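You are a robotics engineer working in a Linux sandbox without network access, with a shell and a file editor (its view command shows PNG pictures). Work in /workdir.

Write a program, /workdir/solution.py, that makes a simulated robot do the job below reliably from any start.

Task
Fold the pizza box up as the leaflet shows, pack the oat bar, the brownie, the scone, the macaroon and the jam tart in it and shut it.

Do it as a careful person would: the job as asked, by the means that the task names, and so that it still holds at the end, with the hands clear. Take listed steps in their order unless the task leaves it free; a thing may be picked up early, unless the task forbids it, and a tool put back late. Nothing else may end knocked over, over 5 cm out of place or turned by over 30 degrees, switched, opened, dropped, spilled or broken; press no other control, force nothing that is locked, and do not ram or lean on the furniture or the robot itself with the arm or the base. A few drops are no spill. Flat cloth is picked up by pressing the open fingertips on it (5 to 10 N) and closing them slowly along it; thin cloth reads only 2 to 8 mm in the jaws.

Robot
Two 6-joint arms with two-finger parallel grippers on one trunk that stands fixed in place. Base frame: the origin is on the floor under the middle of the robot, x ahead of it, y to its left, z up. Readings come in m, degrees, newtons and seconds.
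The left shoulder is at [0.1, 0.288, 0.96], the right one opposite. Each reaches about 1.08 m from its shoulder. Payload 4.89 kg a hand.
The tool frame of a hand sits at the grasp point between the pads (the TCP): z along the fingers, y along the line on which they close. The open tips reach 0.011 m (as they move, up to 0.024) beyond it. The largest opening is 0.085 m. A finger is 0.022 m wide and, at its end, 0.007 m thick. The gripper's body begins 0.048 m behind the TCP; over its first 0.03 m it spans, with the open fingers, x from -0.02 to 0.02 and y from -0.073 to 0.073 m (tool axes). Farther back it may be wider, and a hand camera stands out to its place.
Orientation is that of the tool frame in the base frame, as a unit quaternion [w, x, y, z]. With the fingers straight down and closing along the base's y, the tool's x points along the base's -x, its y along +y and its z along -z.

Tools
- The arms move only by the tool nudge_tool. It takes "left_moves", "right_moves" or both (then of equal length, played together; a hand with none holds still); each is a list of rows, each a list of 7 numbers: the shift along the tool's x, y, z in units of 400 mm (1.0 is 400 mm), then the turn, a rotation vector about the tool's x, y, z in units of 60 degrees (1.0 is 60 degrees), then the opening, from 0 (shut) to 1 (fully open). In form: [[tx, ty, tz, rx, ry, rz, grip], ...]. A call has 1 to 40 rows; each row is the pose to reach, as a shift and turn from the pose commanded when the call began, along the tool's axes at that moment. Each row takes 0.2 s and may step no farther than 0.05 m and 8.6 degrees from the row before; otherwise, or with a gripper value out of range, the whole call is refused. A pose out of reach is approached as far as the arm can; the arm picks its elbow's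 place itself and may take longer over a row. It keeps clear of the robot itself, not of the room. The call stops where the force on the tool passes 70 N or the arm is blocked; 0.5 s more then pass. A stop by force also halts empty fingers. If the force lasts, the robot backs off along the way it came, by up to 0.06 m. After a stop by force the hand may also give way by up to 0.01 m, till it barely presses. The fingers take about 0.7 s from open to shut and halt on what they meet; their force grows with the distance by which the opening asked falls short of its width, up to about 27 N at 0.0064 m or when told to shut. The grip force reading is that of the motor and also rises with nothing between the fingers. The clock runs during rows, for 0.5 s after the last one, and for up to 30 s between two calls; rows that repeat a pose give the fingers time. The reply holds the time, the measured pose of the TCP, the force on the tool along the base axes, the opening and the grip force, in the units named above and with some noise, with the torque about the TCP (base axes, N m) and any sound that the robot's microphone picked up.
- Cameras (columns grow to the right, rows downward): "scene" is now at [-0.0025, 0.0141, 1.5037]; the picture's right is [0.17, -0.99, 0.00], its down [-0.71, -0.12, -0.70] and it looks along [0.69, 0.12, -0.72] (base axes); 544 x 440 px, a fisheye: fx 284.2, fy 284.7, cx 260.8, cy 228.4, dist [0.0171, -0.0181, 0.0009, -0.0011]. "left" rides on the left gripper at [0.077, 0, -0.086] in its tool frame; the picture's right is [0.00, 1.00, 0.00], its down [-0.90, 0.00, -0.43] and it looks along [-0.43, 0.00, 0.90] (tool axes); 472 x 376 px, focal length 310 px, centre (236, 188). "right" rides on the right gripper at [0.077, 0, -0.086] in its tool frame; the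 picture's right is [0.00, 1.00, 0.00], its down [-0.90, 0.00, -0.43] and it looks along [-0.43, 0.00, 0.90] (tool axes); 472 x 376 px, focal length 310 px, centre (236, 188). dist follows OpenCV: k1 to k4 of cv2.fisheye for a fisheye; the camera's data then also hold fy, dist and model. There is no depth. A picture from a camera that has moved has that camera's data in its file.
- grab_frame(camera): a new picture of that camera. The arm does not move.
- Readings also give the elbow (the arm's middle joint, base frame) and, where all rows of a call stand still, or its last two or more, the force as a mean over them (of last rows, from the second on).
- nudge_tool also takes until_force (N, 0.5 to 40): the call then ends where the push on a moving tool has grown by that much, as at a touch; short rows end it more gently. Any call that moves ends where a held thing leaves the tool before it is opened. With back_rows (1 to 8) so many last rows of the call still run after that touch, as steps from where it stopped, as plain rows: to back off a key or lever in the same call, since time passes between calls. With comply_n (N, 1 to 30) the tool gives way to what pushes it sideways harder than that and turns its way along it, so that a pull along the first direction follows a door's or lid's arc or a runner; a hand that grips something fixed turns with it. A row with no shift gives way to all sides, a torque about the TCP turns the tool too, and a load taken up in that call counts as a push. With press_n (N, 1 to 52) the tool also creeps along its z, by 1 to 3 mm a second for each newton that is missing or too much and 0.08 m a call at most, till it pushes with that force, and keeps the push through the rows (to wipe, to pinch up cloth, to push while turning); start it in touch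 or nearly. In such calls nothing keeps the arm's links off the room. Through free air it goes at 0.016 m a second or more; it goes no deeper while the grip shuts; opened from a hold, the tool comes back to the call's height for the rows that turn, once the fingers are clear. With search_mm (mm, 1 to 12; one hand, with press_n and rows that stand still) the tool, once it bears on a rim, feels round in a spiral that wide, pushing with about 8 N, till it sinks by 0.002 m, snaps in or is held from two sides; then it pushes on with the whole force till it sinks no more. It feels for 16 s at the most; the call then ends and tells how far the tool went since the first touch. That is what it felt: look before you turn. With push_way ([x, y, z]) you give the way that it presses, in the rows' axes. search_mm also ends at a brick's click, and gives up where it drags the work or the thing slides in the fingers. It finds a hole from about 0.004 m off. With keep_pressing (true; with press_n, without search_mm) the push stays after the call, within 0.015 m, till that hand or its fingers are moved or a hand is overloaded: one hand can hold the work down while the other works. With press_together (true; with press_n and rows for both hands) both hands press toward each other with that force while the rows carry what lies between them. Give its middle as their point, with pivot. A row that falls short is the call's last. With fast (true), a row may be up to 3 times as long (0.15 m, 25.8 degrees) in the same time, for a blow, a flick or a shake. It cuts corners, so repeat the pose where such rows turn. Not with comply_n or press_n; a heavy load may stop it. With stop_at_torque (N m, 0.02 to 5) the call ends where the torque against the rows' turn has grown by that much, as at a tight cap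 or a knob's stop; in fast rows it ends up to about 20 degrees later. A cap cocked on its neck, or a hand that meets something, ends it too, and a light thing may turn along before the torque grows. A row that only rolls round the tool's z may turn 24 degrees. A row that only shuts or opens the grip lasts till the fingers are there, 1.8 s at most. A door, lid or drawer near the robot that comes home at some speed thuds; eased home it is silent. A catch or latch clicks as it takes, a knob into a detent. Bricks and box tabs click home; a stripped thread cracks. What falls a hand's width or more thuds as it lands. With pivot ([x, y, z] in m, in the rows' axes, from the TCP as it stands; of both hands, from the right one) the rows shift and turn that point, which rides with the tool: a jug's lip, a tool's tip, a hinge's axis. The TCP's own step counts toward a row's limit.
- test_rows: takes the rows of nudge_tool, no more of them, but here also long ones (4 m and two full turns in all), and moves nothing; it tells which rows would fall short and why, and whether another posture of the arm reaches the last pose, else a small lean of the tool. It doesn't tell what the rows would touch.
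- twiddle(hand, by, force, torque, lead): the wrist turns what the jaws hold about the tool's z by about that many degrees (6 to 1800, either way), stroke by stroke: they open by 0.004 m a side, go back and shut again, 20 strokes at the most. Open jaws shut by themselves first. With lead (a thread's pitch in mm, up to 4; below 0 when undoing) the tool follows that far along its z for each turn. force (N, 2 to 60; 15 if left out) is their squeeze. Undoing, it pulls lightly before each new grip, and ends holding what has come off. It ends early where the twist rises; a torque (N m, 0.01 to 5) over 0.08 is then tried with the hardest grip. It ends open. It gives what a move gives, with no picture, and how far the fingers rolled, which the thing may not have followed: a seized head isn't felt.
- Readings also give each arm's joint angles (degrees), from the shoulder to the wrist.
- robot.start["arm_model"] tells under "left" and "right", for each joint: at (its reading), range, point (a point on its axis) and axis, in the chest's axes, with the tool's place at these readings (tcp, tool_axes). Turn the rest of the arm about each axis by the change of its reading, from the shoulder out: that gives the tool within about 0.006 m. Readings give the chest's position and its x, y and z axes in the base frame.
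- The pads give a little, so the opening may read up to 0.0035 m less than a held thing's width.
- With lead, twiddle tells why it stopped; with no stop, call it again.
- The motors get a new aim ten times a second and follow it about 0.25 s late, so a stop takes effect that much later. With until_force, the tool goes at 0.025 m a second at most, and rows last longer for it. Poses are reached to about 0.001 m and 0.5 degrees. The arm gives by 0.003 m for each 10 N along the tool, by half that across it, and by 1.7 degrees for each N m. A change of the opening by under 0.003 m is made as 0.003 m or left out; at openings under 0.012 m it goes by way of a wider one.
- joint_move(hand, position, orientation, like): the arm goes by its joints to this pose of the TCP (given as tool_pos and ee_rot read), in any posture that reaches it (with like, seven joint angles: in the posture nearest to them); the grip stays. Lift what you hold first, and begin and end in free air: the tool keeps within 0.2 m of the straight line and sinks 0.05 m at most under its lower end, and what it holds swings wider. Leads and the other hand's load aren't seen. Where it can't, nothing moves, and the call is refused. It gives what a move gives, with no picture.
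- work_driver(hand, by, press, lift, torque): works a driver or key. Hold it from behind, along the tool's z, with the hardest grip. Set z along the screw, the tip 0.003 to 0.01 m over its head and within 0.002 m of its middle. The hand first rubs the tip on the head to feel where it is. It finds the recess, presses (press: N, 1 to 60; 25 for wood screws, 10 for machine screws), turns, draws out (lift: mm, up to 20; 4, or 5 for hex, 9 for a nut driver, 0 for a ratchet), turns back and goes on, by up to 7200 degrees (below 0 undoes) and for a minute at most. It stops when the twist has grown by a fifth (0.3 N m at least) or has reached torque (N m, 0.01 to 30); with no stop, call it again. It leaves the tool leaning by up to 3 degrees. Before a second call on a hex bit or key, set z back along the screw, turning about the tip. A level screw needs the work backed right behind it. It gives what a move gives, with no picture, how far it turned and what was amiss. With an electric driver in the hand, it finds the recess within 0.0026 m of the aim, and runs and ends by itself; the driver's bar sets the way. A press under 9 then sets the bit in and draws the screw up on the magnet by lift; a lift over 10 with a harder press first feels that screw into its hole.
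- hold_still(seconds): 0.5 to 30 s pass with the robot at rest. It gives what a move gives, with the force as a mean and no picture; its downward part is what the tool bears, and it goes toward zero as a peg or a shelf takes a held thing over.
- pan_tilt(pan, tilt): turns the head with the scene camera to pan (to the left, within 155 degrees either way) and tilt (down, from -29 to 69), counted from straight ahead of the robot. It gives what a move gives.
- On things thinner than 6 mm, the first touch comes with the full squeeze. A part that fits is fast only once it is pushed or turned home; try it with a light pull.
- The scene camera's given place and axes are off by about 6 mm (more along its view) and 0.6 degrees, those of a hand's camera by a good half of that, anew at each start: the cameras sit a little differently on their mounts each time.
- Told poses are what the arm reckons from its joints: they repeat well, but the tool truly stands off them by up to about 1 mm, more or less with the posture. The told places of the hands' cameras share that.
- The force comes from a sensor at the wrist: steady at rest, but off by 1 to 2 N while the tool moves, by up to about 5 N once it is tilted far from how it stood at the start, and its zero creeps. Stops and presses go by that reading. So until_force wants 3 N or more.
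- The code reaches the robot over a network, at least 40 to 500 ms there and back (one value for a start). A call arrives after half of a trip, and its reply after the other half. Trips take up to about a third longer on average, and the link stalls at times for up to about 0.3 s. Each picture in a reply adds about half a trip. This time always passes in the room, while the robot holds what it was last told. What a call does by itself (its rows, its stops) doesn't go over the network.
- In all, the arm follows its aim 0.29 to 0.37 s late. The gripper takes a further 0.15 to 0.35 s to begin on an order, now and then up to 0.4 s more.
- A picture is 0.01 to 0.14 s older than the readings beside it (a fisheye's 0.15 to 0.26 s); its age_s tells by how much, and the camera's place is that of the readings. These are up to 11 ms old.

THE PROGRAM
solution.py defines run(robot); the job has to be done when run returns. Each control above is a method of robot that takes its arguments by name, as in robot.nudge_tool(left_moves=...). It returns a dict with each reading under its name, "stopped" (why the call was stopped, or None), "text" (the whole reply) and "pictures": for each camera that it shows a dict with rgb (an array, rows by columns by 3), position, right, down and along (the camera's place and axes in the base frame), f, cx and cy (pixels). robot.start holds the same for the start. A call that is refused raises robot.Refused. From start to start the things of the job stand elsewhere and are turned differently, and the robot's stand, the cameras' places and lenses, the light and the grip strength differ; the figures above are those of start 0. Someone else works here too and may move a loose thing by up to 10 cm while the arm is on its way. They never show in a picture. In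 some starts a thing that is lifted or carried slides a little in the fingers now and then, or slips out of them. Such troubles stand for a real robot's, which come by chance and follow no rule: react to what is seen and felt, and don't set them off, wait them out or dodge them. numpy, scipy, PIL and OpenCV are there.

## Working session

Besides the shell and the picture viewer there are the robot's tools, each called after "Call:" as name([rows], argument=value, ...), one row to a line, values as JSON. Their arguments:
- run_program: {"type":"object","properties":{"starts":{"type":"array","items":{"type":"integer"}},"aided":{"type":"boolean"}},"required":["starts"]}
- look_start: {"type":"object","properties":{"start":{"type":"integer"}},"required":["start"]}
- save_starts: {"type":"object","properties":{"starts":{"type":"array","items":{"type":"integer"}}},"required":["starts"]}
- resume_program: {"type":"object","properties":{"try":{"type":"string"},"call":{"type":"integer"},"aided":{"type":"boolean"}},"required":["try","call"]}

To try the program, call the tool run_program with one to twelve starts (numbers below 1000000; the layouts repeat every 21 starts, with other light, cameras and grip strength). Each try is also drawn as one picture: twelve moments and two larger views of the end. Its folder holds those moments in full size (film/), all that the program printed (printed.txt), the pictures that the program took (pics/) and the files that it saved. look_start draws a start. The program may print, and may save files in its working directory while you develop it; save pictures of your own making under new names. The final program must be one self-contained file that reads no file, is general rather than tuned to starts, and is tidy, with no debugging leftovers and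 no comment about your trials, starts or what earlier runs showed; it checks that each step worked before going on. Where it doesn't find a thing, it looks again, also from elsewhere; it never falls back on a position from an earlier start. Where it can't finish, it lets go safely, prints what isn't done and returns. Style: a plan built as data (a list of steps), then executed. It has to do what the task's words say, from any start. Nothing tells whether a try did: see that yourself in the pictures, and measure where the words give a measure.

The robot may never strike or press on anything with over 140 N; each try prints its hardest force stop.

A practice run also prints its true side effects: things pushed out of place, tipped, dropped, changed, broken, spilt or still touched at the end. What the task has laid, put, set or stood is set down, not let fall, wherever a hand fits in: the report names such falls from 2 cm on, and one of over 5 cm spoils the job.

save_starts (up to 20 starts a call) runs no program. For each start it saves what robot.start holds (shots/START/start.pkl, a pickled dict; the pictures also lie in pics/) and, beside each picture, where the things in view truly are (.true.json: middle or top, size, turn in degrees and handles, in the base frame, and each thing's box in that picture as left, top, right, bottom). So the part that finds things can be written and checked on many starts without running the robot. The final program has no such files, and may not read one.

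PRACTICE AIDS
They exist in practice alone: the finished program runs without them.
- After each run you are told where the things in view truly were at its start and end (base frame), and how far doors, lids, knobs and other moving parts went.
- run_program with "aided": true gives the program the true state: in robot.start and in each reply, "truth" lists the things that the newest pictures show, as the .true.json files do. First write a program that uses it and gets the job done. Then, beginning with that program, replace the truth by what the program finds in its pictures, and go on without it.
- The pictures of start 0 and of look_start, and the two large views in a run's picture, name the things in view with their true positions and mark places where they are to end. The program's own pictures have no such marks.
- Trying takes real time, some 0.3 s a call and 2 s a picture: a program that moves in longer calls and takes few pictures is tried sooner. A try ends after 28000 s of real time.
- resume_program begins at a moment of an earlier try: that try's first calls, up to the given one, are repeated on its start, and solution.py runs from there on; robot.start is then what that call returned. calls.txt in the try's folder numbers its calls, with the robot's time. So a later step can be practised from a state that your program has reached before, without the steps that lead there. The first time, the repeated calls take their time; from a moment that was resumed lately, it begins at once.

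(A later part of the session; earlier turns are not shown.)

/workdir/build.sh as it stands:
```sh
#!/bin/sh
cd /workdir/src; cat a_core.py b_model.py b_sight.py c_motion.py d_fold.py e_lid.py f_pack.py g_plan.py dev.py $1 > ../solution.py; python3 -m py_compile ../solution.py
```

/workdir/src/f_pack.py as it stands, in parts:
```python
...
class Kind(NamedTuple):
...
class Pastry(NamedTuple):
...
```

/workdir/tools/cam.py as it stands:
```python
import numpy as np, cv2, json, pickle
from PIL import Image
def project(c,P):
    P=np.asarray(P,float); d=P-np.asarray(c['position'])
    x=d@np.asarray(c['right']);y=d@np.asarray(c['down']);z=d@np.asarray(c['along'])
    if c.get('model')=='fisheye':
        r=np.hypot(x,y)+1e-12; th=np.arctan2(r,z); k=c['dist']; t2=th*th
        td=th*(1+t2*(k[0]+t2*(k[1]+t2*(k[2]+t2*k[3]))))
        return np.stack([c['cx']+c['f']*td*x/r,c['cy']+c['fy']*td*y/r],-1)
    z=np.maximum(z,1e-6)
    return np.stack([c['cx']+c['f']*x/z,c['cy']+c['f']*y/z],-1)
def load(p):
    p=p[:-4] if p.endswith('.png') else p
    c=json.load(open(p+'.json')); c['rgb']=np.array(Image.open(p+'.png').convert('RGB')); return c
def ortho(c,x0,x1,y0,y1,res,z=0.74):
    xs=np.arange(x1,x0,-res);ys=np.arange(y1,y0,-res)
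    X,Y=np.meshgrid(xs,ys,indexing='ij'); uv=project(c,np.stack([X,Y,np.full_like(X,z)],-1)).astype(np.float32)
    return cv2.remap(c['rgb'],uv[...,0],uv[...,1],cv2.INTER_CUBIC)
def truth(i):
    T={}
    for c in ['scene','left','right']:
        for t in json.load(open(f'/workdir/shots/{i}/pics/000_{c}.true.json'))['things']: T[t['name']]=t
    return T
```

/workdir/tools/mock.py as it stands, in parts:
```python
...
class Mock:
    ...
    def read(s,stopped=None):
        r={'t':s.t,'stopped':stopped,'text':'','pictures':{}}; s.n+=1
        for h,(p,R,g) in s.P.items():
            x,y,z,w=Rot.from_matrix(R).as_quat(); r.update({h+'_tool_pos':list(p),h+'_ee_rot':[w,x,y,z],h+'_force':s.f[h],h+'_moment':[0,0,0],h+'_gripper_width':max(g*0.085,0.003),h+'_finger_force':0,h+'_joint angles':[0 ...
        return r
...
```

```bash
cd /workdir; cat src/f_pack.py src/g_plan.py src/dev.py; cat tools/m2.py tools/mock.py
```

```text
# ---------------------------------------------------------------- packing

class Kind(NamedTuple):
    size: tuple      # length, width between the fingers, height
    turns: int       # it can be gripped from every so many degrees
    slot: tuple      # its place on the box's base


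PASTRIES = {
    "oat bar": Kind((0.066, 0.036, 0.02), 180, (-0.034, 0.033)),
    "brownie": Kind((0.046, 0.046, 0.024), 90, (0.054, -0.033)),
    "scone": Kind((0.05, 0.05, 0.025), 30, (0.038, 0.031)),
    "macaroon": Kind((0.044, 0.044, 0.026), 30, (0.0, -0.033)),
    "jam tart": Kind((0.049, 0.049, 0.02), 30, (-0.053, -0.031)),
}
BOARD = 0.01


class Pastry(NamedTuple):
    foot: np.ndarray
    yaw: float


def pastry_block(name, pastry):
    length, width, height = PASTRIES[name].size
    centre = pastry.foot + height / 2 * Z
    if PASTRIES[name].turns < 90:
        return Block(centre, np.eye(3), np.zeros(3), width / 2)
    return Block(centre, turn(Z, pastry.yaw), np.array([length, width, height]) / 2)


def look_at_pastries(cell, target):
    views = cell.viewpoints(HANDS, target, 0.3)
    if not views:
        raise Failed("no camera gets over the pastries")
    _, option, body = views[0]
    cell.make_way(option.hand, body)
    cell.travel(option.hand, option.poses[0])
    cell.pastries.update(find_pastries(cell, option.hand))


def squeeze(rig, hand, width):
    """Shut the fingers a little further each time until they bear lightly. Returns the opening."""
    for opening in np.arange(width + 0.002, width - 0.012, -0.001):
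        rig.grip(hand, (opening + 0.0045) / STROKE)
        rig.grip(hand, opening / STROKE, dwell=2)
        note("squeeze", round(opening, 4), rig.width(hand), rig.reading[hand + "_finger_force"])
        if rig.reading[hand + "_finger_force"] > 2:
            return opening / STROKE
    raise Failed("there is nothing between the fingers")


def pack(cell, name):
    rig, kind = cell.rig, PASTRIES[name]
    width = kind.size[1]
    board = cell.fixtures["board"]
    cell.fixtures["board"] = board._replace(centre=np.array([*board.centre[:2], cell.top - 0.04]))
    if not cell.fresh:
        cell.look()
    look_at_pastries(cell, np.array([*board.centre[:2], cell.top + 0.02]))
    pastry, carton = cell.pastries[name], cell.carton
    slot = carton.at(*kind.slot, CARD)
    grip = width / STROKE

    def stroke(_, roll, lean, flip, unwind, detour):
        x = swing(X, Y, pastry.yaw + roll)[0]
        R = axes(leaning(x, lean), x)
        tips = -R[:, 2] * tip_depth(grip) - 0.006 * math.tan(math.radians(lean)) * x
        offset = tips * [1, 1, 0] + (0.003 + tip_reach(R, -Z, grip)) * Z
        spin = (carton.yaw + 90 - 90 * flip - pastry.yaw - roll + 180) % 360 - 180
        spin -= unwind * 360 * np.sign(spin)
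        stops = np.array([pastry.foot, pastry.foot - detour * cell.table.inward, slot])
        stops[:, 2] = cell.top + 0.062
        carry = []
        for t in np.linspace(0, 1, 7):
            turned = turn(Z, spin * t)
            foot = np.array([np.interp(t, (0, 1 / 3 if detour else 0, 1), column) for column in stops.T])
            carry.append(Pose(foot + turned @ offset, turned @ R, grip))
        take = Pose(pastry.foot + offset, R, min(1.0, grip + 0.02 / STROKE))
        put = Pose(slot + turned @ offset + 0.0005 * Z, turned @ R, grip + 0.007 / STROKE)
        return (0.0002 * abs(lean) + 0.00001 * abs(spin) + 0.01 * detour,
                [take.shifted(0.08 * Z), take, *carry, put, put.shifted(0.085 * Z)])

    others = [pastry_block(other, found) for other, found in cell.pastries.items() if other != name]
    hand, choice, _, poses = cell.alone(stroke, [range(0, 360, kind.turns), (0, -12, 12, -24, 24), FLIPS, (0, 1), (0, 0.1)],
                                        carton.blocks() + others)
    note("pack", name, hand, choice)
    probe(cell, hand)
    if rig.move(hand, [poses[1]], step=0.005, until_force=4):
        raise Failed(f"the fingers came down on the {name}")
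    holding = squeeze(rig, hand, width)
    rig.move(hand, [pose.opened(holding) for pose in poses[2:-2]], step=0.02, carrying=True)
    note("carried", rig.width(hand), rig.reading[hand + "_finger_force"])
    probe(cell, hand)
    if rig.move(hand, [poses[-2].opened(holding)], step=0.005, until_force=5, carrying=True):
        note("touched", rig.place(hand) - poses[-2].p)
    rig.grip(hand, poses[-2].grip)
    rig.move(hand, poses[-1:], step=0.02)
    cell.pastries[name] = Pastry(slot, carton.yaw)
    cell.look()
    cell.fresh = True


# ---------------------------------------------------------------- the plan

class Step(NamedTuple):
    says: str
    action: object
    arguments: tuple = ()


AT_EDGE = 0.058     # from the table's edge to the base's middle while the lid has to overhang
BASE = [(0, 0), (0, 0.025), (0, -0.025), (0.02, 0.045), (0.02, -0.045), (-0.02, 0.045), (-0.02, -0.045)]
BASE_BACK = [(0, -0.02), (0, -0.04), (0.025, -0.035), (-0.02, -0.035), (0, 0)]
BASE_FRONT = [(0, 0.02), (0, 0.04), (0.025, 0.035), (-0.02, 0.035), (0, 0)]
LID = [(0, -0.23), (0.02, -0.23), (0, -0.19), (-0.02, -0.2), (0, -0.27)]

PLAN = [
    Step("find the blank", survey),
    Step("fold the near side up", fold_up, ("near side", (-0.05, 0, 0.05, -0.07), [(0.02, 0.02), (0.04, 0), *BASE], 141)),
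    Step("draw the blank to the table's edge", slide, ("near side", AT_EDGE, 0.265, 0.04)),
    Step("fold the far side up", fold_up, ("far side", (0.05, 0, -0.05), [(-0.018, -0.02), (-0.018, 0.02), *BASE], 141)),
    Step("fold the far front ear in", fold_ear, ("far front ear", BASE_BACK, 147)),
    Step("fold the near front ear in", fold_ear, ("near front ear", BASE_BACK, 147)),
    Step("fold the near back ear in", fold_ear, ("near back ear", BASE_FRONT, 153)),
    Step("fold the far back ear in", fold_ear, ("far back ear", BASE_FRONT, 153)),
    Step("stand the front wall up", raise_front, (BASE_BACK,)),
    Step("roll the front wall over its ears and lock it", roll_wall, (BASE_BACK,)),
    Step("bring the lid within reach of both hands", slide, ("front wall", AT_EDGE, 0.18, 0.13)),
    Step("fold the back wall up", raise_lid, (BASE_FRONT, 1)),
    Step("lay the lid on the table", lay_lid, (BASE_FRONT,)),
    Step("fold the near wing up", fold_up, ("near wing", (0.012, 0.05, -0.025), LID, 146)),
    Step("fold the far wing up", fold_up, ("far wing", (-0.012, -0.05, 0.025), LID, 146)),
    Step("fold the flap up", fold_up, ("flap", (0, 0.025), LID, 155)),
    Step("raise the lid", raise_lid, (BASE_FRONT, 9)),
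    Step("push the box fully onto the table", slide, ("front wall", 0.11, 0.17, 0.13)),
    *(Step(f"pack the {name}", pack, (name,)) for name in PASTRIES),
    Step("shut the lid", shut_lid),
    Step("take the hands away", clear_hands),
]
ATTEMPTS = 4


def withdraw(cell):
    """Take both hands out of whatever they are at, the holding one last."""
    for hand in sorted(HANDS, key=lambda hand: hand == cell.holder) if cell.table else ():
        try:
            if hand == cell.holder:
                cell.let_go()
            cell.rig.back_out(hand, cell.top + CLEAR)
        except Failed as trouble:
            print(f"while backing out, {trouble}")


def carry_out(cell, step):
    for attempt in range(ATTEMPTS):
        try:
            if attempt and step.action is not survey:
                find_again(cell)
            step.action(cell, *step.arguments)
            return True
        except (Failed, cell.rig.robot.Refused) as trouble:
            print(f"{step.says}: {trouble}")
            withdraw(cell)
    return False


def run(robot):
    cell = Cell(robot)
    for done, step in enumerate(PLAN):
        if not carry_out(cell, step):
            print("Not done:", "; ".join(rest.says for rest in PLAN[done:]))
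            return
    print("The box is folded, packed and shut.")


# ---- development aids
NAMES={n:'pizza box '+n.replace('near wing','right lid wing').replace('far wing','left lid wing').replace('near','right').replace('far','left').replace('flap','lid flap') for n in PANELS if n!='base'}
SHORT={n:''.join(w[0] for w in n.split()) for n in NAMES}; SHORT.update({'far wing':'fwg','near wing':'nwg','flap':'flap','lid':'lid'})
SEEN={}; LOG=[]; TRUTH={}
def note(*a): print('   ',*[np.round(x,4) if isinstance(x,(np.ndarray,float)) else x for x in a])
def truth_of(cell,r):
    T={t['name']:t for t in r.get('truth',[])}; TRUTH.update(T)
    ch={SHORT[n]:round(T[k]['now']) for n,k in NAMES.items() if k in T and abs(T[k]['now']-SEEN.get(n,0))>1.5}
    SEEN.update({n:T[k]['now'] for n,k in NAMES.items() if k in T and SHORT[n] in ch})
    if ch: print('     true',ch)
    return T
def true_pose(T):
    M={'pizza box':('centre',0,0),'pizza box right side':('pivot',-0.0915,0),'pizza box left side':('pivot',0.0915,0),'pizza box front wall':('pivot',0,0.0965),'pizza box back wall':('pivot',0,-0.0965)}
    A=np.array([v[1:] for k,v in M.items() if k in T]); B=np.array([T[k][v[0]][:2] for k,v in M.items() if k in T])
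    if len(A)<2: return None
    a,b=A-A.mean(0),B-B.mean(0); psi=math.degrees(math.atan2((a[:,0]*b[:,1]-a[:,1]*b[:,0]).sum(),(a*b).sum()))
    return B.mean(0)-turn(Z,psi)[:2,:2]@A.mean(0),psi
def probe(cell,cam=None):
    if cam: cell.view(cam)
def _view(self,camera):
    r=self.rig.robot.grab_frame(camera=camera); self.T=truth_of(self,r)
    v=View(camera,r['pictures'][camera],np.vstack([self.body(h) for h in HANDS]),self.mounts[camera])
    LOG.append(dict(camera=camera,picture=r['pictures'][camera],arms=v.arms,mount=self.mounts[camera].copy(),truth=self.T,step=STEP[0],t=self.rig.reading.get('t'),
                    carton=self.carton and (self.carton.centre,self.carton.yaw,dict(self.carton.angles)),table=self.table and tuple(self.table),fixtures={k:tuple(b) for k,b in self.fixtures.items()},
                    pastries={k:tuple(b) for k,b in self.pastries.items()},aim={h:tuple(p) for h,p in self.rig.aim.items()}))
    return v
Cell.view=_view
def error(cell):
    tp=true_pose(getattr(cell,'T',{}))
    return '' if tp is None else 'err %s %.1f'%(((cell.carton.centre[:2]-tp[0])*1000).round(1),cell.carton.yaw-tp[1])
_fit=Cell.fit
def fit_logged(self,view,watch):
    c=self.carton; ok=_fit(self,view,watch); LOG[-1]['watch']=watch
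    print('     look',len(LOG)-1,view.name,'ok' if ok else 'BAD','moved',((self.carton.centre-c.centre)*1000).round(1)[:2],error(self),{SHORT[n]:round(self.carton.angles[n]) for n in watch} or '')
    return ok
Cell.fit=fit_logged
STEP=['']
_carry_out=carry_out
def carry_out(cell,step):
    STEP[0]=step.says; print('T%.0f'%cell.rig.reading.get('t',0),step.says); ok=_carry_out(cell,step)
    if step.action is survey and ok:
        print('    ',error(cell),'top %.4f'%cell.top,'table',cell.table.corner[:2].round(3),round(cell.table.length,3),round(cell.table.depth,3),{k:(np.r_[v[:3]*1000,np.degrees(v[3:])]).round(1).tolist() for k,v in cell.mounts.items()})
    return ok
_run=run
def run(robot):
    import pickle
    try: _run(robot)
    finally:
        with open('log.pkl','wb') as f: pickle.dump(LOG,f)
def find_pastries(cell,hand):
    cell.view(hand)
    return {n:Pastry(np.array([*TRUTH[n]['centre'][:2],TRUTH[n]['foot_top_z'][0]]),TRUTH[n]['yaw']) for n in PASTRIES if n in TRUTH}
"""Kinematic dry run of the whole plan: real scene picture for the room, perfect looks."""
import sys; sys.path.insert(0,'/workdir/tools')
from mock import *
from cam import truth
import io,contextlib
def go(i,verbose):
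    S=load(); X,Y,Z=np.eye(3); r=Mock(i); T=truth(i); S.TRUTH.update(T)
    arms0=np.vstack([S.balls(h,S.Rig(r).aim[h]) for h in S.HANDS]); scene=S.View('scene',r.start['pictures']['scene'],arms0,np.zeros(6))
    b=T['pizza box']; true=S.Carton([*b['centre'][:2],0.74],(b['yaw'])%360-180)
    S.head_view=lambda cell,p:scene; S.search_carton=lambda *a:(0.2,true)
    S.fit_carton=lambda c,*a,**k:(c,[]); S.Cell.view=lambda s,c:None; S.note=lambda *a:None
    ft=S.find_table
    def table(v,c):
        t=ft(v,c); L=max(t.length,1.18) if i%21 in(3,16,17,19,14) else t.length
        if i%21==3: return S.Table(t.corner+t.R[:,1]*(t.length+0.1-1.1),t.inward,1.1,t.depth)
        return t._replace(length=L)
    S.find_table=table; S.feel_table=(lambda f:lambda c:(f(c),0.74)[1])(S.feel_table)
    counts=[]
    def fit(s,view,watch):
        h=s.last; v=s.foresee(h,s.rig.aim[h]); a,b=s.telling(s.carton,v,S.contour(s.carton,v)); counts.append((int(a.sum()),int(b.sum()))); return True
    S.Cell.fit=fit; S.Cell.glance=lambda s,h:None
    tr=S.Cell.travel
    def travel(s,h,g): s.last=h; tr(s,h,g)
    S.Cell.travel=travel
    S.find_pastries=lambda cell,h:{n:S.Pastry(np.array([*T[n]['centre'][:2],0.75]),T[n]['yaw']) for n in S.PASTRIES if n not in cell.pastries}
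    nudge=r.nudge_tool
    def nud(until_force=None,**k):
        rows=k.get('left_moves') or k.get('right_moves'); h='left' if 'left_moves' in k else 'right'
        fn=[f.function for f in __import__('inspect').stack(0)[1:5]]
        touch=until_force and ('lift_edge' in fn or 'feel_table' in fn) and 'together' not in fn and 'hold' not in fn
        z0=r.P[h][0].copy(); out=nudge(until_force=until_force if touch else None,**k)
        if not k.get('press_n'):
            f=np.array([0,0,0.])
            if {'lift_edge','push_over','raise_front'}&set(fn) and not {'travel','rise'}&set(fn) and not touch and rows[-1]==rows[-2 if len(rows)>1 else -1] and len(rows)>4: f=np.array([0,0,9.])
            r.f[h]=list(f); out=r.read(out['stopped'])
        elif k['press_n']>=50: out['text']='heard: click, click'
        elif k['press_n']==22: r.P[h][0]=r.P[h][0]-0.005*Z; out=r.read()
        if 'roll_wall' in fn: out[h+'_gripper_width']=0.0092
        out[h+'_finger_force']=3
        return out
    r.nudge_tool=nud
    info=[]; team=S.Cell.team
    def team2(s,*a):
        o,hold,body=team(s,*a); sw=np.vstack(S.sweep(o.hand,o.poses)); info.append(f"{o.hand[0]}{o.choice}{'H' if hold else 'k'}{S.ball_gap(sw,body)*1000:.0f}"); return o,hold,body
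    S.Cell.team=team2; alone=S.Cell.alone
    def alone2(s,*a):
        o=alone(s,*a); g=min(s.room_gap(b,a[2]) for b in S.sweep(o.hand,o.poses)); info.append(f"{o.hand[0]}{o.choice}g{g*1000:.0f}"); return o
    S.Cell.alone=alone2
    cell=S.Cell(r); t0=time.time()
    for st in S.PLAN:
        t1=time.time(); info.clear(); n=len(counts)
        try: st.action(cell,*st.arguments)
        except S.Failed as e: print(i,'FAILED',st.says,e,info); return
        if verbose: print(f"T{r.t:.0f} cpu{time.time()-t1:.1f}",st.says,*info,counts[n:])
    print(i,'ok sim',round(r.t),'calls',r.n,'cpu',round(time.time()-t0),'looks',len(counts),'weakest',sorted(counts,key=min)[:3])
for a in sys.argv[1:]: go(int(a.rstrip('v')),a.endswith('v'))
import numpy as np, pickle, sys, time, importlib.util
from scipy.spatial.transform import Rotation as Rot
def load():
    sp=importlib.util.spec_from_file_location('sol','/workdir/solution.py'); m=importlib.util.module_from_spec(sp); sp.loader.exec_module(m); return m
class Mock:
    class Refused(Exception): pass
    def __init__(s,start=10,poses=None):
        s.start=pickle.load(open(f'/workdir/shots/{start}/start.pkl','rb')); s.t=0; s.n=0; s.P={}; s.f={'left':[0,0,0],'right':[0,0,0]}
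        for h in('left','right'):
            w,x,y,z=s.start[h+'_ee_rot']; s.P[h]=[np.array(s.start[h+'_tool_pos']),Rot.from_quat([x,y,z,w]).as_matrix(),1.0]
        if poses:
            s.P.update({h:list(v) for h,v in poses.items()}); s.start={**s.start,**s.read()}
    def read(s,stopped=None):
        r={'t':s.t,'stopped':stopped,'text':'','pictures':{}}; s.n+=1
        for h,(p,R,g) in s.P.items():
            x,y,z,w=Rot.from_matrix(R).as_quat(); r.update({h+'_tool_pos':list(p),h+'_ee_rot':[w,x,y,z],h+'_force':s.f[h],h+'_moment':[0,0,0],h+'_gripper_width':max(g*0.085,0.003),h+'_finger_force':0,h+'_joint angles':[0]*7})
        return r
    def nudge_tool(s,left_moves=None,right_moves=None,until_force=None,press_n=None,**kw):
        for h,rows in(('left',left_moves),('right',right_moves)):
            if not rows: continue
            assert len(rows)<=40; p0,R0,_=s.P[h]; p,R=p0,R0
            for r in rows[:max(1,len(rows)//2)] if until_force else rows:
                q=p0+R0@np.array(r[:3])*0.4; Q=R0@Rot.from_rotvec(np.array(r[3:6])*60,degrees=True).as_matrix()
                assert np.linalg.norm(q-p)<0.05 and Rot.from_matrix(R.T@Q).magnitude()<np.radians(8.6) and 0<=r[6]<=1,(r,np.linalg.norm(q-p))
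                p,R=q,Q; s.t+=0.2
            s.P[h]=[p,R,r[6]]; s.f[h]=[0,0,press_n or 0]
        s.t+=0.8; return s.read('touch' if until_force else None)
    def hold_still(s,seconds): s.t+=seconds; return s.read()
    def grab_frame(s,camera): return s.read()
    def pan_tilt(s,**k): return s.read()
```

```bash
cd /workdir; python3 - <<'E'
import re
s=open('tools/m2.py').read()
s=s.replace("if {'lift_edge','push_over','raise_front'}&set(fn) and not {'travel','rise'}&set(fn) and not touch and rows[-1]==rows[-2 if len(rows)>1 else -1] and len(rows)>4: f=np.array([0,0,9.])",
"if fn[0]=='move' and fn[1] in ('lift_edge','push_over','raise_front') and not touch and (fn[1]!='lift_edge' or len(rows)>10): f=np.array([0,0,9.])")
open('tools/m2.py','w').write(s)
E
./build.sh; time python3 tools/m2.py 10v
```

```text
T56 cpu0.6 find the blank l(0, 0, 1)g48 []
T141 cpu2.3 fold the near side up l(-0.05, 0, 0, 1)H25 l(-0.05, 0, 0, 1)H29 [(48, 71), (36, 71), (32, 75)]
T172 cpu0.4 draw the blank to the table's edge l(0, 0, 1)g59 [(38, 79), (32, 57)]
T237 cpu2.1 fold the far side up l(0.05, 0, 0, 1)H65 l(0.05, 0, 0, 1)k28 [(30, 66), (28, 65), (24, 74)]
T261 cpu0.4 fold the far front ear in l(1,)k20 []
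T297 cpu0.5 fold the near front ear in l(-1,)k23 [(25, 78)]
T348 cpu0.6 fold the near back ear in r(-1,)H30 [(17, 55)]
T380 cpu0.6 fold the far back ear in r(1,)k12 [(12, 50)]
T459 cpu1.2 stand the front wall up l(0, 0, 0, 1)H58 l(22, 0, 1)H33 [(23, 57), (21, 74)]
T504 cpu1.0 roll the front wall over its ears and lock it l(-0.02, -12, -1)k26 [(37, 80)]
T527 cpu0.4 bring the lid within reach of both hands l(0, 0, 1)g65 [(45, 54), (50, 54)]
T561 cpu1.0 fold the back wall up r(0, 55, 0)H130 [(8, 57), (14, 59)]
T576 cpu0.8 lay the lid on the table r(0, 0, 1)k72 [(27, 65)]
T644 cpu2.1 fold the near wing up r(0.012, 0, 0, 1)H40 r(0.05, 0, 0, 1)k25 [(37, 57), (37, 57), (37, 57)]
T716 cpu1.8 fold the far wing up r(-0.05, 0, 0, -1)k24 r(-0.05, 0, 0, -1)H20 [(57, 71), (50, 82)]
T778 cpu1.9 fold the flap up r(0, 0, 0, 1)k51 r(0, 0, 0, 1)H21 [(34, 118), (46, 118)]
T826 cpu1.0 raise the lid r(0, 65, 180)H112 [(10, 61), (3, 59)]
T851 cpu0.4 push the box fully onto the table l(0, 0, 1)g65 [(36, 61), (48, 87)]
10 FAILED pack the oat bar it is out of reach []
real	0m19.846s
user	0m19.940s
sys	0m0.076s
```

```bash
cd /workdir; python3 - <<'E'
s=open('src/f_pack.py').read()
a=s.index('class Kind'); b=s.index('BOARD = ')
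s=s[:a]+'''class Kind(NamedTuple):
    size: tuple      # length, width between the fingers, height
    turns: int       # it can be gripped from every so many degrees
    slot: tuple      # its place on the box's base
    heading: int     # how its length is turned there, so that the fingers have room beside it


PASTRIES = {
    "oat bar": Kind((0.066, 0.036, 0.02), 180, (0.0, -0.056), 0),
    "brownie": Kind((0.046, 0.046, 0.024), 90, (0.002, -0.006), 90),
    "scone": Kind((0.05, 0.05, 0.025), 30, (-0.053, 0.003), 0),
    "macaroon": Kind((0.044, 0.044, 0.026), 30, (0.055, 0.003), 0),
    "jam tart": Kind((0.049, 0.049, 0.02), 30, (0.0, 0.051), 90),
}
'''+s[b:]
s=s.replace("spin = (carton.yaw + 90 - 90 * flip","spin = (carton.yaw + kind.heading + 90 - 90 * flip")
s=s.replace("cell.pastries[name] = Pastry(slot, carton.yaw)","cell.pastries[name] = Pastry(slot, carton.yaw + kind.heading)")
open('src/f_pack.py','w').write(s)
E
./build.sh; time python3 tools/m2.py 10v | tail -9
```

```text
T851 cpu0.4 push the box fully onto the table l(0, 0, 1)g65 [(36, 61), (48, 87)]
T883 cpu0.5 pack the oat bar l(180, 0, -1, 0, 0)g11 [(48, 87), (48, 87)]
T915 cpu0.5 pack the brownie l(180, 12, 1, 0, 0)g15 [(42, 113)]
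T941 cpu0.8 pack the scone l(270, 0, -1, 0, 0)g10 [(48, 87)]
T968 cpu0.8 pack the macaroon l(60, 0, -1, 0, 0)g12 [(48, 87)]
T995 cpu0.9 pack the jam tart l(90, 12, -1, 0, 0)g14 [(53, 107)]
T1040 cpu0.5 shut the lid [(50, 116), (89, 98)]
T1047 cpu0.0 take the hands away []
10 ok sim 1047 calls 676 cpu 22 looks 38 weakest [(3, 59), (8, 57), (10, 61)]
real	0m22.445s
user	0m22.478s
sys	0m0.096s
```

```bash
cd /workdir; (python3 tools/m2.py 0 1 2 3 4 5 6 7 8 9 > /tmp/m2a.txt 2>&1 & python3 tools/m2.py 11 12 13 14 15 16 17 18 19 20 > /tmp/m2b.txt 2>&1; wait); cat /tmp/m2a.txt /tmp/m2b.txt
```

```text
0 ok sim 1074 calls 671 cpu 21 looks 38 weakest [(5, 63), (10, 57), (10, 65)]
1 FAILED fold the far side up the hands cannot both get at it []
2 ok sim 1056 calls 671 cpu 22 looks 38 weakest [(4, 60), (9, 65), (11, 57)]
3 ok sim 1081 calls 690 cpu 18 looks 40 weakest [(4, 63), (9, 56), (10, 62)]
4 ok sim 1068 calls 671 cpu 22 looks 38 weakest [(6, 69), (9, 65), (10, 56)]
5 ok sim 1067 calls 680 cpu 21 looks 38 weakest [(5, 63), (10, 57), (10, 64)]
6 ok sim 1061 calls 676 cpu 21 looks 38 weakest [(6, 68), (7, 88), (9, 64)]
7 ok sim 1055 calls 669 cpu 22 looks 38 weakest [(4, 61), (9, 58), (9, 64)]
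8 ok sim 1060 calls 669 cpu 22 looks 38 weakest [(8, 65), (11, 68), (11, 64)]
9 ok sim 1068 calls 669 cpu 22 looks 38 weakest [(2, 58), (9, 66), (10, 52)]
11 ok sim 1106 calls 687 cpu 21 looks 39 weakest [(2, 60), (8, 67), (9, 63)]
12 ok sim 1051 calls 664 cpu 23 looks 38 weakest [(5, 68), (8, 65), (10, 65)]
13 ok sim 1047 calls 669 cpu 22 looks 38 weakest [(4, 63), (9, 58), (9, 64)]
14 FAILED fold the near back ear in the hands cannot both get at it []
15 ok sim 1015 calls 660 cpu 23 looks 38 weakest [(7, 68), (9, 57), (10, 65)]
16 FAILED pack the brownie it is out of reach []
17 FAILED fold the far side up the hands cannot both get at it []
18 ok sim 1068 calls 680 cpu 21 looks 38 weakest [(5, 63), (10, 65), (11, 57)]
19 ok sim 1076 calls 678 cpu 22 looks 38 weakest [(4, 61), (10, 65), (11, 67)]
20 ok sim 1080 calls 680 cpu 19 looks 40 weakest [(4, 63), (9, 62), (10, 98)]
```

```bash
cd /workdir; python3 tools/m2.py 1v 17v 14v 16v | cut -c1-170
```

```text
T60 cpu0.6 find the blank l(0, 0, 1)g48 []
T152 cpu2.3 fold the near side up l(-0.05, 0, 0, 1)H29 l(-0.05, 0, 0, 1)H22 [(42, 36), (37, 23), (33, 59)]
T183 cpu0.4 draw the blank to the table's edge l(0, 0, 1)g61 [(39, 75), (32, 56)]
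1 FAILED fold the far side up the hands cannot both get at it []
T60 cpu0.6 find the blank l(0, 0, 1)g48 []
T152 cpu2.1 fold the near side up l(-0.05, 0, 0, 1)H28 l(-0.05, 0, 0, 1)H21 [(38, 35), (37, 24), (32, 59)]
T182 cpu0.4 draw the blank to the table's edge l(0, 0, 1)g61 [(38, 74), (32, 56)]
17 FAILED fold the far side up the hands cannot both get at it []
T47 cpu0.5 find the blank r(0, 0, 1)g48 []
T119 cpu1.3 fold the near side up l(-0.07, 5, 0, 1)H23 l(-0.05, 28, 0, 1)H44 [(51, 72), (40, 67), (39, 84)]
T143 cpu0.3 draw the blank to the table's edge r(-0.04, 0, 1)g59 [(41, 65), (31, 60)]
T253 cpu1.6 fold the far side up r(0.05, 0, 0, 1)H24 r(0.05, 0, 15, 1)k46 [(26, 49), (31, 54), (20, 53)]
T278 cpu0.1 fold the far front ear in r(1,)k26 []
T335 cpu0.5 fold the near front ear in l(-1,)H33 [(23, 63)]
14 FAILED fold the near back ear in the hands cannot both get at it []
T54 cpu0.6 find the blank r(0, 0, 1)g48 []
T123 cpu1.6 fold the near side up l(-0.05, 0, 0, 1)H23 l(-0.07, 15, 0, 1)k20 [(35, 53), (45, 70), (46, 101)]
T170 cpu0.5 draw the blank to the table's edge l(0, 0, 1)g59 [(41, 85), (32, 59)]
T235 cpu1.5 fold the far side up r(0.05, 0, 0, 1)H23 r(-0.05, 0, 0, 1)k18 [(31, 60), (30, 60), (23, 142)]
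T288 cpu0.4 fold the far front ear in r(1,)H24 [(22, 65)]
T343 cpu0.6 fold the near front ear in l(-1,)H31 [(21, 62)]
T395 cpu0.6 fold the near back ear in r(-1,)H28 [(19, 119)]
T427 cpu0.4 fold the far back ear in r(1,)k12 [(8, 56)]
T496 cpu1.2 stand the front wall up l(0, 0, 0, 1)H130 l(22, 0, 1)k40 [(25, 60), (20, 60)]
T561 cpu0.9 roll the front wall over its ears and lock it r(0.04, 12, 1)H26 [(24, 57)]
T582 cpu0.4 bring the lid within reach of both hands l(0, 0, 1)g65 [(59, 64), (43, 51)]
T614 cpu0.9 fold the back wall up r(0, 55, 0)H94 [(10, 98), (14, 62)]
T630 cpu0.7 lay the lid on the table r(0, 0, 1)k72 [(29, 61)]
T709 cpu1.6 fold the near wing up l(0.012, 0, 0, 1)H24 l(0.012, 15, 0, 1)k20 [(11, 64), (11, 64), (11, 64)]
T792 cpu1.2 fold the far wing up r(-0.05, 0, 0, -1)H37 r(-0.05, 0, 0, -1)k19 [(37, 70), (37, 70), (28, 79)]
T848 cpu1.4 fold the flap up r(0, 0, 0, 1)k51 r(0, 15, 0, 1)k29 [(23, 79), (38, 79)]
T888 cpu1.0 raise the lid r(0, 65, 0)H59 [(9, 62), (4, 63)]
T914 cpu0.4 push the box fully onto the table r(0, 0, 1)g57 [(35, 99), (45, 133)]
T943 cpu0.4 pack the oat bar r(0, 12, 1, 0, 0)g10 [(45, 133), (48, 63)]
16 FAILED pack the brownie it is out of reach []
```

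Call:
run_program(starts=[10,0,20], aided=true)

```text
start 10: the program ran to its end; ended at 908 s after 332 calls; force stops 0; side effects: none; picture: runs/034_start10/film.png
truly, at the start (base frame, m): pizza box middle [0.763, 0.003, 0.741], turned -180.0 degrees; oat bar middle [0.866, 0.435, 0.76], turned -18.0 degrees; pizza box inside top [0.763, 0.001, 0.743], turned -180.0 degrees; brownie middle [0.769, 0.458, 0.762], turned -98.0 degrees; scone middle [0.883, 0.345, 0.763], turned -84.0 degrees; macaroon middle [0.797, 0.363, 0.763], turned 166.0 degrees; jam tart middle [0.712, 0.386, 0.76], turned 166.0 degrees; pizza box right back ear middle [0.648, -0.119, 0.741], turned to 0.0 degrees (shut 90.0, open 0.0); pizza box right side middle [0.647, 0.002, 0.741], turned to 0.0 degrees (shut 90.0, open 0.0); pizza box right lid wing middle [0.658, -0.24, 0.741], turned to 0.0 degrees (shut 90.0, open 0.0); pizza box back wall middle [0.764, -0.119, 0.741], turned to -0.0 degrees (shut 90.0, open 0.0); pizza box right front ear middle [0.646, 0.124, 0.741], turned to -0.0 degrees (shut 90.0, open 0.0); pizza box lid middle [0.765, -0.236, 0.741], turned to 0.0 degrees (shut 90.0, open 0.0); pizza box front wall middle [0.763, 0.124, 0.741], turned to -0.0 degrees (shut 90.0, open 0.0); serving board middle [0.807, 0.406, 0.745], turned -104.0 degrees
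truly, at the end (base frame, m): pizza box middle [0.642, 0.129, 0.742], turned -179.0 degrees; pizza box inside top [0.642, 0.127, 0.743], turned -179.0 degrees; pizza box lid middle [0.646, -0.11, 0.741], turned to 0.1 degrees (shut 90.0, open 0.0); pizza box right lid wing middle [0.54, -0.115, 0.741], turned to -1.3 degrees (shut 90.0, open 0.0); pizza box back wall middle [0.644, 0.007, 0.742], turned to -0.1 degrees (shut 90.0, open 0.0); pizza box left lid wing middle [0.753, -0.111, 0.742], turned to 0.2 degrees (shut 90.0, open 0.0); pizza box lid flap middle [0.648, -0.221, 0.742], turned to 0.2 degrees (shut 90.0, open 0.0); pizza box left back ear middle [0.707, 0.037, 0.767], turned to 90.7 degrees (shut 90.0, open 0.0); pizza box right back ear middle [0.58, 0.035, 0.767], turned to 90.5 degrees (shut 90.0, open 0.0); pizza box left side middle [0.734, 0.13, 0.767], turned to 89.0 degrees (shut 90.0, open 0.0); pizza box right side middle [0.55, 0.127, 0.767], turned to 89.0 degrees (shut 90.0, open 0.0); pizza box wall top middle [0.64, 0.222, 0.792], turned to 86.3 degrees (shut 90.0, open 0.0); pizza box inner wall middle [0.64, 0.218, 0.767], turned to 92.9 degrees (shut 90.0, open 0.0); pizza box front wall middle [0.64, 0.226, 0.767], turned to 89.4 degrees (shut 90.0, open 0.0); leaflet middle [0.983, -0.011, 0.888], turned -92.0 degrees
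truly, parts that move: pizza box right back ear turns from 90 (shut) to 0 (open) degrees: 0 at the start, -0.8 to 152.7 on the way, 90.5 at the end; pizza box right side turns from 90 (shut) to 0 (open) degrees: 0 at the start, 0 to 138 on the way, 89 at the end; pizza box right lid wing turns from 90 (shut) to 0 (open) degrees: 0 at the start, -3.1 to 0 on the way, -1.3 at the end; pizza box back wall turns from 90 (shut) to 0 (open) degrees: -0 at the start, -0.2 to 0.3 on the way, -0.1 at the end; pizza box right front ear turns from 90 (shut) to 0 (open) degrees: -0 at the start, -7.1 to 148.1 on the way, 89.6 at the end; pizza box lid turns from 90 (shut) to 0 (open) degrees: 0 at the start, -0.1 to 0.2 on the way, 0.1 at the end; pizza box front wall turns from 90 (shut) to 0 (open) degrees: -0 at the start, -0.2 to 92.6 on the way, 89.4 at the end; pizza box wall top turns from 90 (shut) to 0 (open) degrees: -0 at the start, -0.2 to 89.8 on the way, 86.3 at the end
 {'nfe': 88}
     look 18 right ok moved [0.9 2.1] err [0.2 0.4] 0.3 
    ear near back ear right 0.0032 [ 0.2  0.6 -1.1]
T403 fold the far back ear in
     true {'nbe': 91}
     look 19 right ok moved [ 0.5 -0.1] err [-0.1  0.4] 0.1 
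    ear far back ear right 0.0027 [-0.3 -2.7  0.5]
T441 stand the front wall up
     true {'fbe': 91}
     look 20 left ok moved [ 0. -0.] err [-0.7 -0.1] 0.2 
    lifted inner wall left 17.0 18.8
     look 21 left ok moved [ 0.4 -0.1] err [-0.7 -0.1] -0.2 
    front left 5.6
T525 roll the front wall over its ears and lock it
     true {'fw': 50, 'iw': 22}
     look 22 left ok moved [ 1.8 -3.9] err [ 0.4 -4.3] 0.1 
    rolled left -0.02 0.01 [ 0.4 10.7  6.9]
    top 0 30 0.0038 0.0092 0
    top 0 50 0.0019 0.0096 0
    top 0.125 52 0.0015 0.0108 2
T600 bring the lid within reach of both hands
     true {'fw': 89, 'wt': 88, 'iw': 91, 'ns': 89, 'fs': 89, 'ffe': 90}
     look 23 left ok moved [ 3.  -1.6] err [ 1.3 -2.1] 0.3 
     true {'wt': 87, 'iw': 92}
     look 25 left ok moved [-0.3 -3.1] err [ 0.7 -2. ] 0.3 
T625 fold the back wall up
     look 26 right ok moved [-1.   0.5] err [-0.8 -1.4] -0.2 
    raised right [-1.2 -1.8  0.7]
     look 27 right ok moved [0.3 1.2] err [-1.  -0.2] 0.2 {'bw': 27}
T662 lay the lid on the table
    laid right [-0.2  0.4 -0.5]
     look 28 right ok moved [ 2. -0.] err [ 1.  -0.5] 0.1 {'bw': 0}
T679 fold the near wing up
     look 29 right ok moved [-0.8 -1.7] err [ 0.2 -2. ] 0.0 
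    lifted near wing right 15.2 -0.2
fold the near wing up: the near wing did not come up with the finger
     look 31 right ok moved [ 2.3 -2.8] err [ 1.3 -1.8] 0.2 
     look 32 right ok moved [-1.3 -0.1] err [-0.2 -1.7] 0.2 
    lifted near wing right 15.1 -0.0
fold the near wing up: the near wing did not come up with the finger
     look 34 right ok moved [ 2. -3.] err [ 1.5 -1.8] 0.0 
     look 35 right ok moved [-4.9  1. ] err [-3.3 -0.9] 0.3 
    lifted near wing right 14.7 0.6
fold the near wing up: the near wing did not come up with the finger
     look 37 left ok moved [ 1.2 -3.8] err [ 0.7 -2.7] 0.3 
     look 38 right ok moved [-7.8  0.2] err [-7.1 -2.6] 1.1 
    lifted near wing right 14.7 0.2
fold the near wing up: the near wing did not come up with the finger
Not done: fold the near wing up; fold the far wing up; fold the flap up; raise the lid; push the box fully onto the table; pack the oat bar; pack the brownie; pack the scone; pack the macaroon; pack the jam tart; shut the lid; take the hands away

start 0: the program ran to its end; ended at 1201 s after 472 calls; force stops 0; side effects: none; picture: runs/034_start0/film.png
truly, at the start (base frame, m): pizza box middle [0.757, 0.064, 0.741], turned -173.0 degrees; oat bar middle [0.97, 0.447, 0.76], turned -38.0 degrees; pizza box inside top [0.757, 0.063, 0.743], turned -173.0 degrees; brownie middle [0.887, 0.503, 0.762], turned -118.0 degrees; scone middle [0.955, 0.357, 0.763], turned -104.0 degrees; macaroon middle [0.88, 0.403, 0.763], turned 146.0 degrees; jam tart middle [0.809, 0.454, 0.76], turned 146.0 degrees; pizza box right side middle [0.641, 0.049, 0.741], turned to 0.0 degrees (shut 90.0, open 0.0); pizza box right back ear middle [0.657, -0.071, 0.741], turned to 0.0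 degrees (shut 90.0, open 0.0); pizza box right front ear middle [0.626, 0.17, 0.741], turned to -0.0 degrees (shut 90.0, open 0.0); pizza box back wall middle [0.773, -0.057, 0.741], turned to -0.0 degrees (shut 90.0, open 0.0); pizza box right lid wing middle [0.683, -0.189, 0.741], turned to 0.0 degrees (shut 90.0, open 0.0); pizza box front wall middle [0.741, 0.185, 0.741], turned to -0.0 degrees (shut 90.0, open 0.0); pizza box wall top middle [0.738, 0.213, 0.741], turned to -0.0 degrees (shut 90.0, open 0.0); pizza box lid middle [0.788, -0.172, 0.741], turned to 0.0 degrees (shut 90.0, open 0.0); pizza box inner wall middle [0.734, 0.241, 0.741], turned to 0.0 degrees (shut 90.0, open 0.0)
truly, at the end (base frame, m): pizza box middle [0.736, 0.13, 0.741], turned 180.0 degrees; oat bar middle [0.737, 0.073, 0.753], turned 0.0 degrees; pizza box inside top [0.736, 0.128, 0.743], turned 180.0 degrees; brownie middle [0.887, 0.503, 0.762], turned -118.0 degrees; scone middle [0.955, 0.357, 0.763], turned -104.0 degrees; macaroon middle [0.88, 0.403, 0.763], turned 146.0 degrees; jam tart middle [0.809, 0.454, 0.76], turned 146.0 degrees; serving board middle [0.905, 0.44, 0.745], turned -124.0 degrees; pizza box wall top middle [0.736, 0.223, 0.792], turned to 88.7 degrees (shut 90.0, open 0.0); pizza box front wall middle [0.736, 0.226, 0.767], turned to 89.4 degrees (shut 90.0, open 0.0); pizza box inner wall middle [0.736, 0.219, 0.767], turned to 90.5 degrees (shut 90.0, open 0.0); pizza box left side middle [0.828, 0.13, 0.767], turned to 89.2 degrees (shut 90.0, open 0.0); pizza box right side middle [0.644, 0.13, 0.767], turned to 89.2 degrees (shut 90.0, open 0.0); leaflet middle [1.04, 0.04, 0.888], turned -90.0 degrees; pizza box left back ear middle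 [0.8, 0.036, 0.767], turned to 90.0 degrees (shut 90.0, open 0.0)
truly, parts that move: pizza box right side turns from 90 (shut) to 0 (open) degrees: 0 at the start, 0 to 136.2 on the way, 89.2 at the end; pizza box right back ear turns from 90 (shut) to 0 (open) degrees: 0 at the start, -3.4 to 153 on the way, 90.6 at the end; pizza box right front ear turns from 90 (shut) to 0 (open) degrees: -0 at the start, -3.4 to 147.6 on the way, 89.6 at the end; pizza box back wall turns from 90 (shut) to 0 (open) degrees: -0 at the start, -0 to 90.5 on the way, 37.5 at the end; pizza box right lid wing turns from 90 (shut) to 0 (open) degrees: 0 at the start, -2.9 to 145.4 on the way, 86.3 at the end; pizza box front wall turns from 90 (shut) to 0 (open) degrees: -0 at the start, -0.2 to 92.8 on the way, 89.4 at the end; pizza box wall top turns from 90 (shut) to 0 (open) degrees: -0 at the start, -0.4 to 94.8 on the way, 88.7 at the end; pizza box lid turns from 90 (shut) to 0 (open) degrees: 0 at the start, -1.2 to 7.7 on the way, -0.6 at the end
 {'nwg': 84}
T897 fold the far wing up
    lifted far wing right 15.9 9.2
     true {'fwg': 22}
     look 41 right ok moved [1.3 0.7] err [2.6 2.3] -0.2 
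    pushed far wing right 4.4
     true {'fwg': 80}
     look 42 right ok moved [-0.5 -1.3] err [2.1 1. ] -0.1 {'fwg': 80}
T949 fold the flap up
    lifted flap right 16.5 15.6
     true {'flap': 23}
     look 43 right ok moved [-4.2  0.3] err [-0.6  1.1] 0.1 
    pushed flap right 3.3
     true {'flap': 91}
     look 44 right ok moved [ 0.2 -0.2] err [-0.9  1.1] 0.0 {'flap': 92}
T1016 raise the lid
     look 45 right ok moved [ 0.3 -0.5] err [-0.8  0.4] -0.0 
    raised right [-2.5 -0.9 -1.4]
     true {'bw': 38}
     look 46 right ok moved [ 0.7 -0.4] err [-0.9 -0.4] -0.1 {'bw': 39}
T1064 push the box fully onto the table
     look 47 right ok moved [0.3 1.1] err [-0.3  0.7] 0.1 
     true {'wt': 89, 'iw': 90}
     look 49 left ok moved [-0.2 -1.5] err [-0.4 -1.3] -0.0 
T1092 pack the oat bar
     look 50 left ok moved [0.  0.2] err [-0.4 -1.1] 0.0 
    pack oat bar left (180, 12, -1, 0, 0)
    squeeze 0.038 0.038 0.0
    squeeze 0.037 0.0372 0.0
    squeeze 0.036 0.0365 0.0
    squeeze 0.035 0.0357 1.2
    squeeze 0.034 0.0353 2.5
    carried 0.0353 3.5
    touched [0.0003 0.0001 0.0033]
     look 54 left ok moved [ 0. -0.] err [-0.4 -1.1] -0.0 
T1140 pack the brownie
pack the brownie: the left hand was stopped: stopped in row 5 (left hand): the arm was blocked (forearm on something outside); the commanded pose is now the measured one
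     look 57 left ok moved [-0.6  0.2] err [-0.5 -2.3] 0.1 
     look 58 left ok moved [-0.4  0.8] err [-0.9 -1.5] 0.1 
pack the brownie: the left hand was stopped: stopped in row 11 (left hand): the arm was blocked (forearm on something outside); the commanded pose is now the measured one
     look 60 left ok moved [-0.9  0.7] err [-0.8 -1.7] 0.0 
     look 61 left ok moved [0.3 0.3] err [-0.6 -1.4] 0.0 
pack the brownie: the left hand was stopped: stopped in row 11 (left hand): the arm was blocked (forearm on something outside); the commanded pose is now the measured one
     look 63 left ok moved [-0.5  1.1] err [-0.7 -1.5] 0.1 
     look 64 left ok moved [-0.  -0.1] err [-0.8 -1.5] 0.0 
pack the brownie: the left hand was stopped: stopped in row 5 (left hand): the arm was blocked (forearm on something outside); the commanded pose is now the measured one
Not done: pack the brownie; pack the scone; pack the macaroon; pack the jam tart; shut the lid; take the hands away

start 20: the program ran to its end; ended at 1219 s after 418 calls; force stops 0; side effects: none; picture: runs/034_start20/film.png
truly, at the start (base frame, m): pizza box middle [0.631, -0.38, 0.741], turned 142.0 degrees; oat bar middle [0.858, -0.182, 0.76], turned 149.0 degrees; pizza box inside top [0.63, -0.381, 0.743], turned 142.0 degrees; brownie middle [0.947, -0.228, 0.762], turned 69.0 degrees; scone middle [0.862, -0.091, 0.763], turned 83.0 degrees; macaroon middle [0.942, -0.128, 0.763], turned -27.0 degrees; jam tart middle [1.019, -0.17, 0.76], turned -27.0 degrees; leaflet middle [0.752, -0.639, 0.888], turned -135.0 degrees; pizza box left back ear middle [0.648, -0.547, 0.741], turned to 0.0 degrees (shut 90.0, open 0.0); pizza box left side middle [0.723, -0.452, 0.741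], turned to 0.0 degrees (shut 90.0, open 0.0); pizza box back wall middle [0.556, -0.475, 0.741], turned to -0.0 degrees (shut 90.0, open 0.0); pizza box left lid wing middle [0.565, -0.636, 0.741], turned to 0.0 degrees (shut 90.0, open 0.0); pizza box lid middle [0.484, -0.567, 0.741], turned to 0.0 degrees (shut 90.0, open 0.0); pizza box left front ear middle [0.798, -0.355, 0.741], turned to -0.0 degrees (shut 90.0, open 0.0); pizza box right back ear middle [0.464, -0.403, 0.741], turned to 0.0 degrees (shut 90.0, open 0.0); pizza box right side middle [0.539, -0.308, 0.741], turned to 0.0 degrees (shut 90.0, open 0.0)
truly, at the end (base frame, m): pizza box middle [0.614, -0.284, 0.741], turned 135.0 degrees; oat bar middle [0.858, -0.182, 0.76], turned 149.0 degrees; pizza box inside top [0.613, -0.285, 0.743], turned 135.0 degrees; brownie middle [0.947, -0.228, 0.762], turned 69.0 degrees; scone middle [0.862, -0.091, 0.763], turned 83.0 degrees; pizza box wall top middle [0.681, -0.218, 0.792], turned to 87.6 degrees (shut 90.0, open 0.0); pizza box inner wall middle [0.678, -0.221, 0.767], turned to 91.6 degrees (shut 90.0, open 0.0); pizza box front wall middle [0.683, -0.216, 0.767], turned to 89.4 degrees (shut 90.0, open 0.0); pizza box right side middle [0.55, -0.219, 0.767], turned to 89.2 degrees (shut 90.0, open 0.0); pizza box left side middle [0.679, -0.349, 0.767], turned to 89.2 degrees (shut 90.0, open 0.0); pizza box right back ear middle [0.504, -0.304, 0.767], turned to 91.1 degrees (shut 90.0, open 0.0); pizza box left back ear middle [0.593, -0.395, 0.767], turned to 90.6 degrees (shut 90.0, open 0.0); pizza box back wall middle [0.528, -0.37, 0.742], turned to 0.0 degrees (shut 90.0, open 0.0); pizza box left lid wing middle [0.518, -0.53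, 0.742], turned to 0.1 degrees (shut 90.0, open 0.0); pizza box lid middle [0.445, -0.452, 0.742], turned to -0.0 degrees (shut 90.0, open 0.0); leaflet middle [0.752, -0.639, 0.888], turned -135.0 degrees
truly, parts that move: pizza box left back ear turns from 90 (shut) to 0 (open) degrees: 0 at the start, -6.6 to 152.5 on the way, 90.6 at the end; pizza box left side turns from 90 (shut) to 0 (open) degrees: 0 at the start, 0 to 137.8 on the way, 89.2 at the end; pizza box back wall turns from 90 (shut) to 0 (open) degrees: -0 at the start, -0.2 to 0.3 on the way, 0 at the end; pizza box left lid wing turns from 90 (shut) to 0 (open) degrees: 0 at the start, 0 to 0.1 on the way, 0.1 at the end; pizza box lid turns from 90 (shut) to 0 (open) degrees: 0 at the start, -0.1 to 0.1 on the way, -0 at the end; pizza box left front ear turns from 90 (shut) to 0 (open) degrees: -0 at the start, -6.6 to 147.3 on the way, 89.6 at the end; pizza box right back ear turns from 90 (shut) to 0 (open) degrees: 0 at the start, -4.5 to 153.4 on the way, 91.1 at the end; pizza box right side turns from 90 (shut) to 0 (open) degrees: 0 at the start, 0 to 136.7 on the way, 89.2 at the end
0.003 [ 0.2 -2.7  2.5]
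T664 fold the near back ear in
     true {'ns': 81, 'nfe': 87}
     look 31 right ok moved [-0.8 -0.9] err [-0.  0.] 0.4 
    ear near back ear right 0.0033 [4.8 4.7 0.2]
T727 fold the far back ear in
     true {'nbe': 92}
     look 32 right ok moved [ 1.6 -1.8] err [ 0.8 -1.2] 0.6 
    ear far back ear right 0.003 [-5.2 -1.8 -1.1]
T765 stand the front wall up
     true {'fbe': 91}
     look 33 left ok moved [1.5 1. ] err [1.1 0.4] 0.2 
    lifted inner wall left 16.8 17.5
     look 34 left ok moved [ 0.6 -0.6] err [1.7 0.3] 0.4 
    front left 4.3
T872 roll the front wall over its ears and lock it
     true {'fw': 50, 'wt': 20}
     look 35 right ok moved [-1.4 -2.7] err [-0.7 -1.6] 0.6 
    rolled right 0.04 0.0092 [1.  1.8 3.1]
    top 0 30 0.0021 0.0092 0
    top 0 50 0.0016 0.0092 0
    top 0.125 52 -0.0013 0.0107 2
T962 bring the lid within reach of both hands
     true {'fw': 89, 'wt': 90, 'iw': 89, 'ns': 89, 'nfe': 90, 'fs': 89, 'ffe': 90}
     look 36 left ok moved [ 4.6 -0.6] err [2.8 0. ] 0.3 
     true {'wt': 88, 'iw': 91}
     look 38 left ok moved [0.4 1.3] err [1.5 0.5] 0.7 
T988 fold the back wall up
     look 39 right ok moved [-1.5 -0.7] err [-0.5  0.1] 0.4 
    raised right [-1.6  0.6  1.7]
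     look 40 right ok moved [0.4 0.2] err [-1.   0.7] 1.0 {'bw': 6}
fold the back wall up: the back wall did not stay up
     look 42 right ok moved [ 0.2 -0.2] err [-1.   0.5] 0.4 
     look 43 right ok moved [ 1.5 -0.4] err [0.5 0.5] 0.2 
    raised right [-1.8  0.6  1.5]
     look 44 right ok moved [-0.7  0.1] err [-0.8  0.6] 0.8 {'bw': 3}
fold the back wall up: the back wall did not stay up
     look 46 right ok moved [-0.  -0.1] err [-0.5  0.2] 0.5 
     look 47 right ok moved [ 1.  -0.6] err [0.1 0. ] 0.1 
    raised right [-2.1  0.7  1.4]
     look 48 right ok moved [-0.3  0.5] err [-0.8  0.7] 0.7 {'bw': 3}
fold the back wall up: the back wall did not stay up
     look 50 right ok moved [0.2 0. ] err [-0.5  0.6] 0.2 
     look 51 right ok moved [ 0.7 -0.3] err [-0.4  0.7] 0.5 
    raised right [-1.7  0.4  1. ]
     look 52 right ok moved [-0.3 -0.3] err [-1.   0.4] 0.9 {'bw': 3}
fold the back wall up: the back wall did not stay up
Not done: fold the back wall up; lay the lid on the table; fold the near wing up; fold the far wing up; fold the flap up; raise the lid; push the box fully onto the table; pack the oat bar; pack the brownie; pack the scone; pack the macaroon; pack the jam tart; shut the lid; take the hands away
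```

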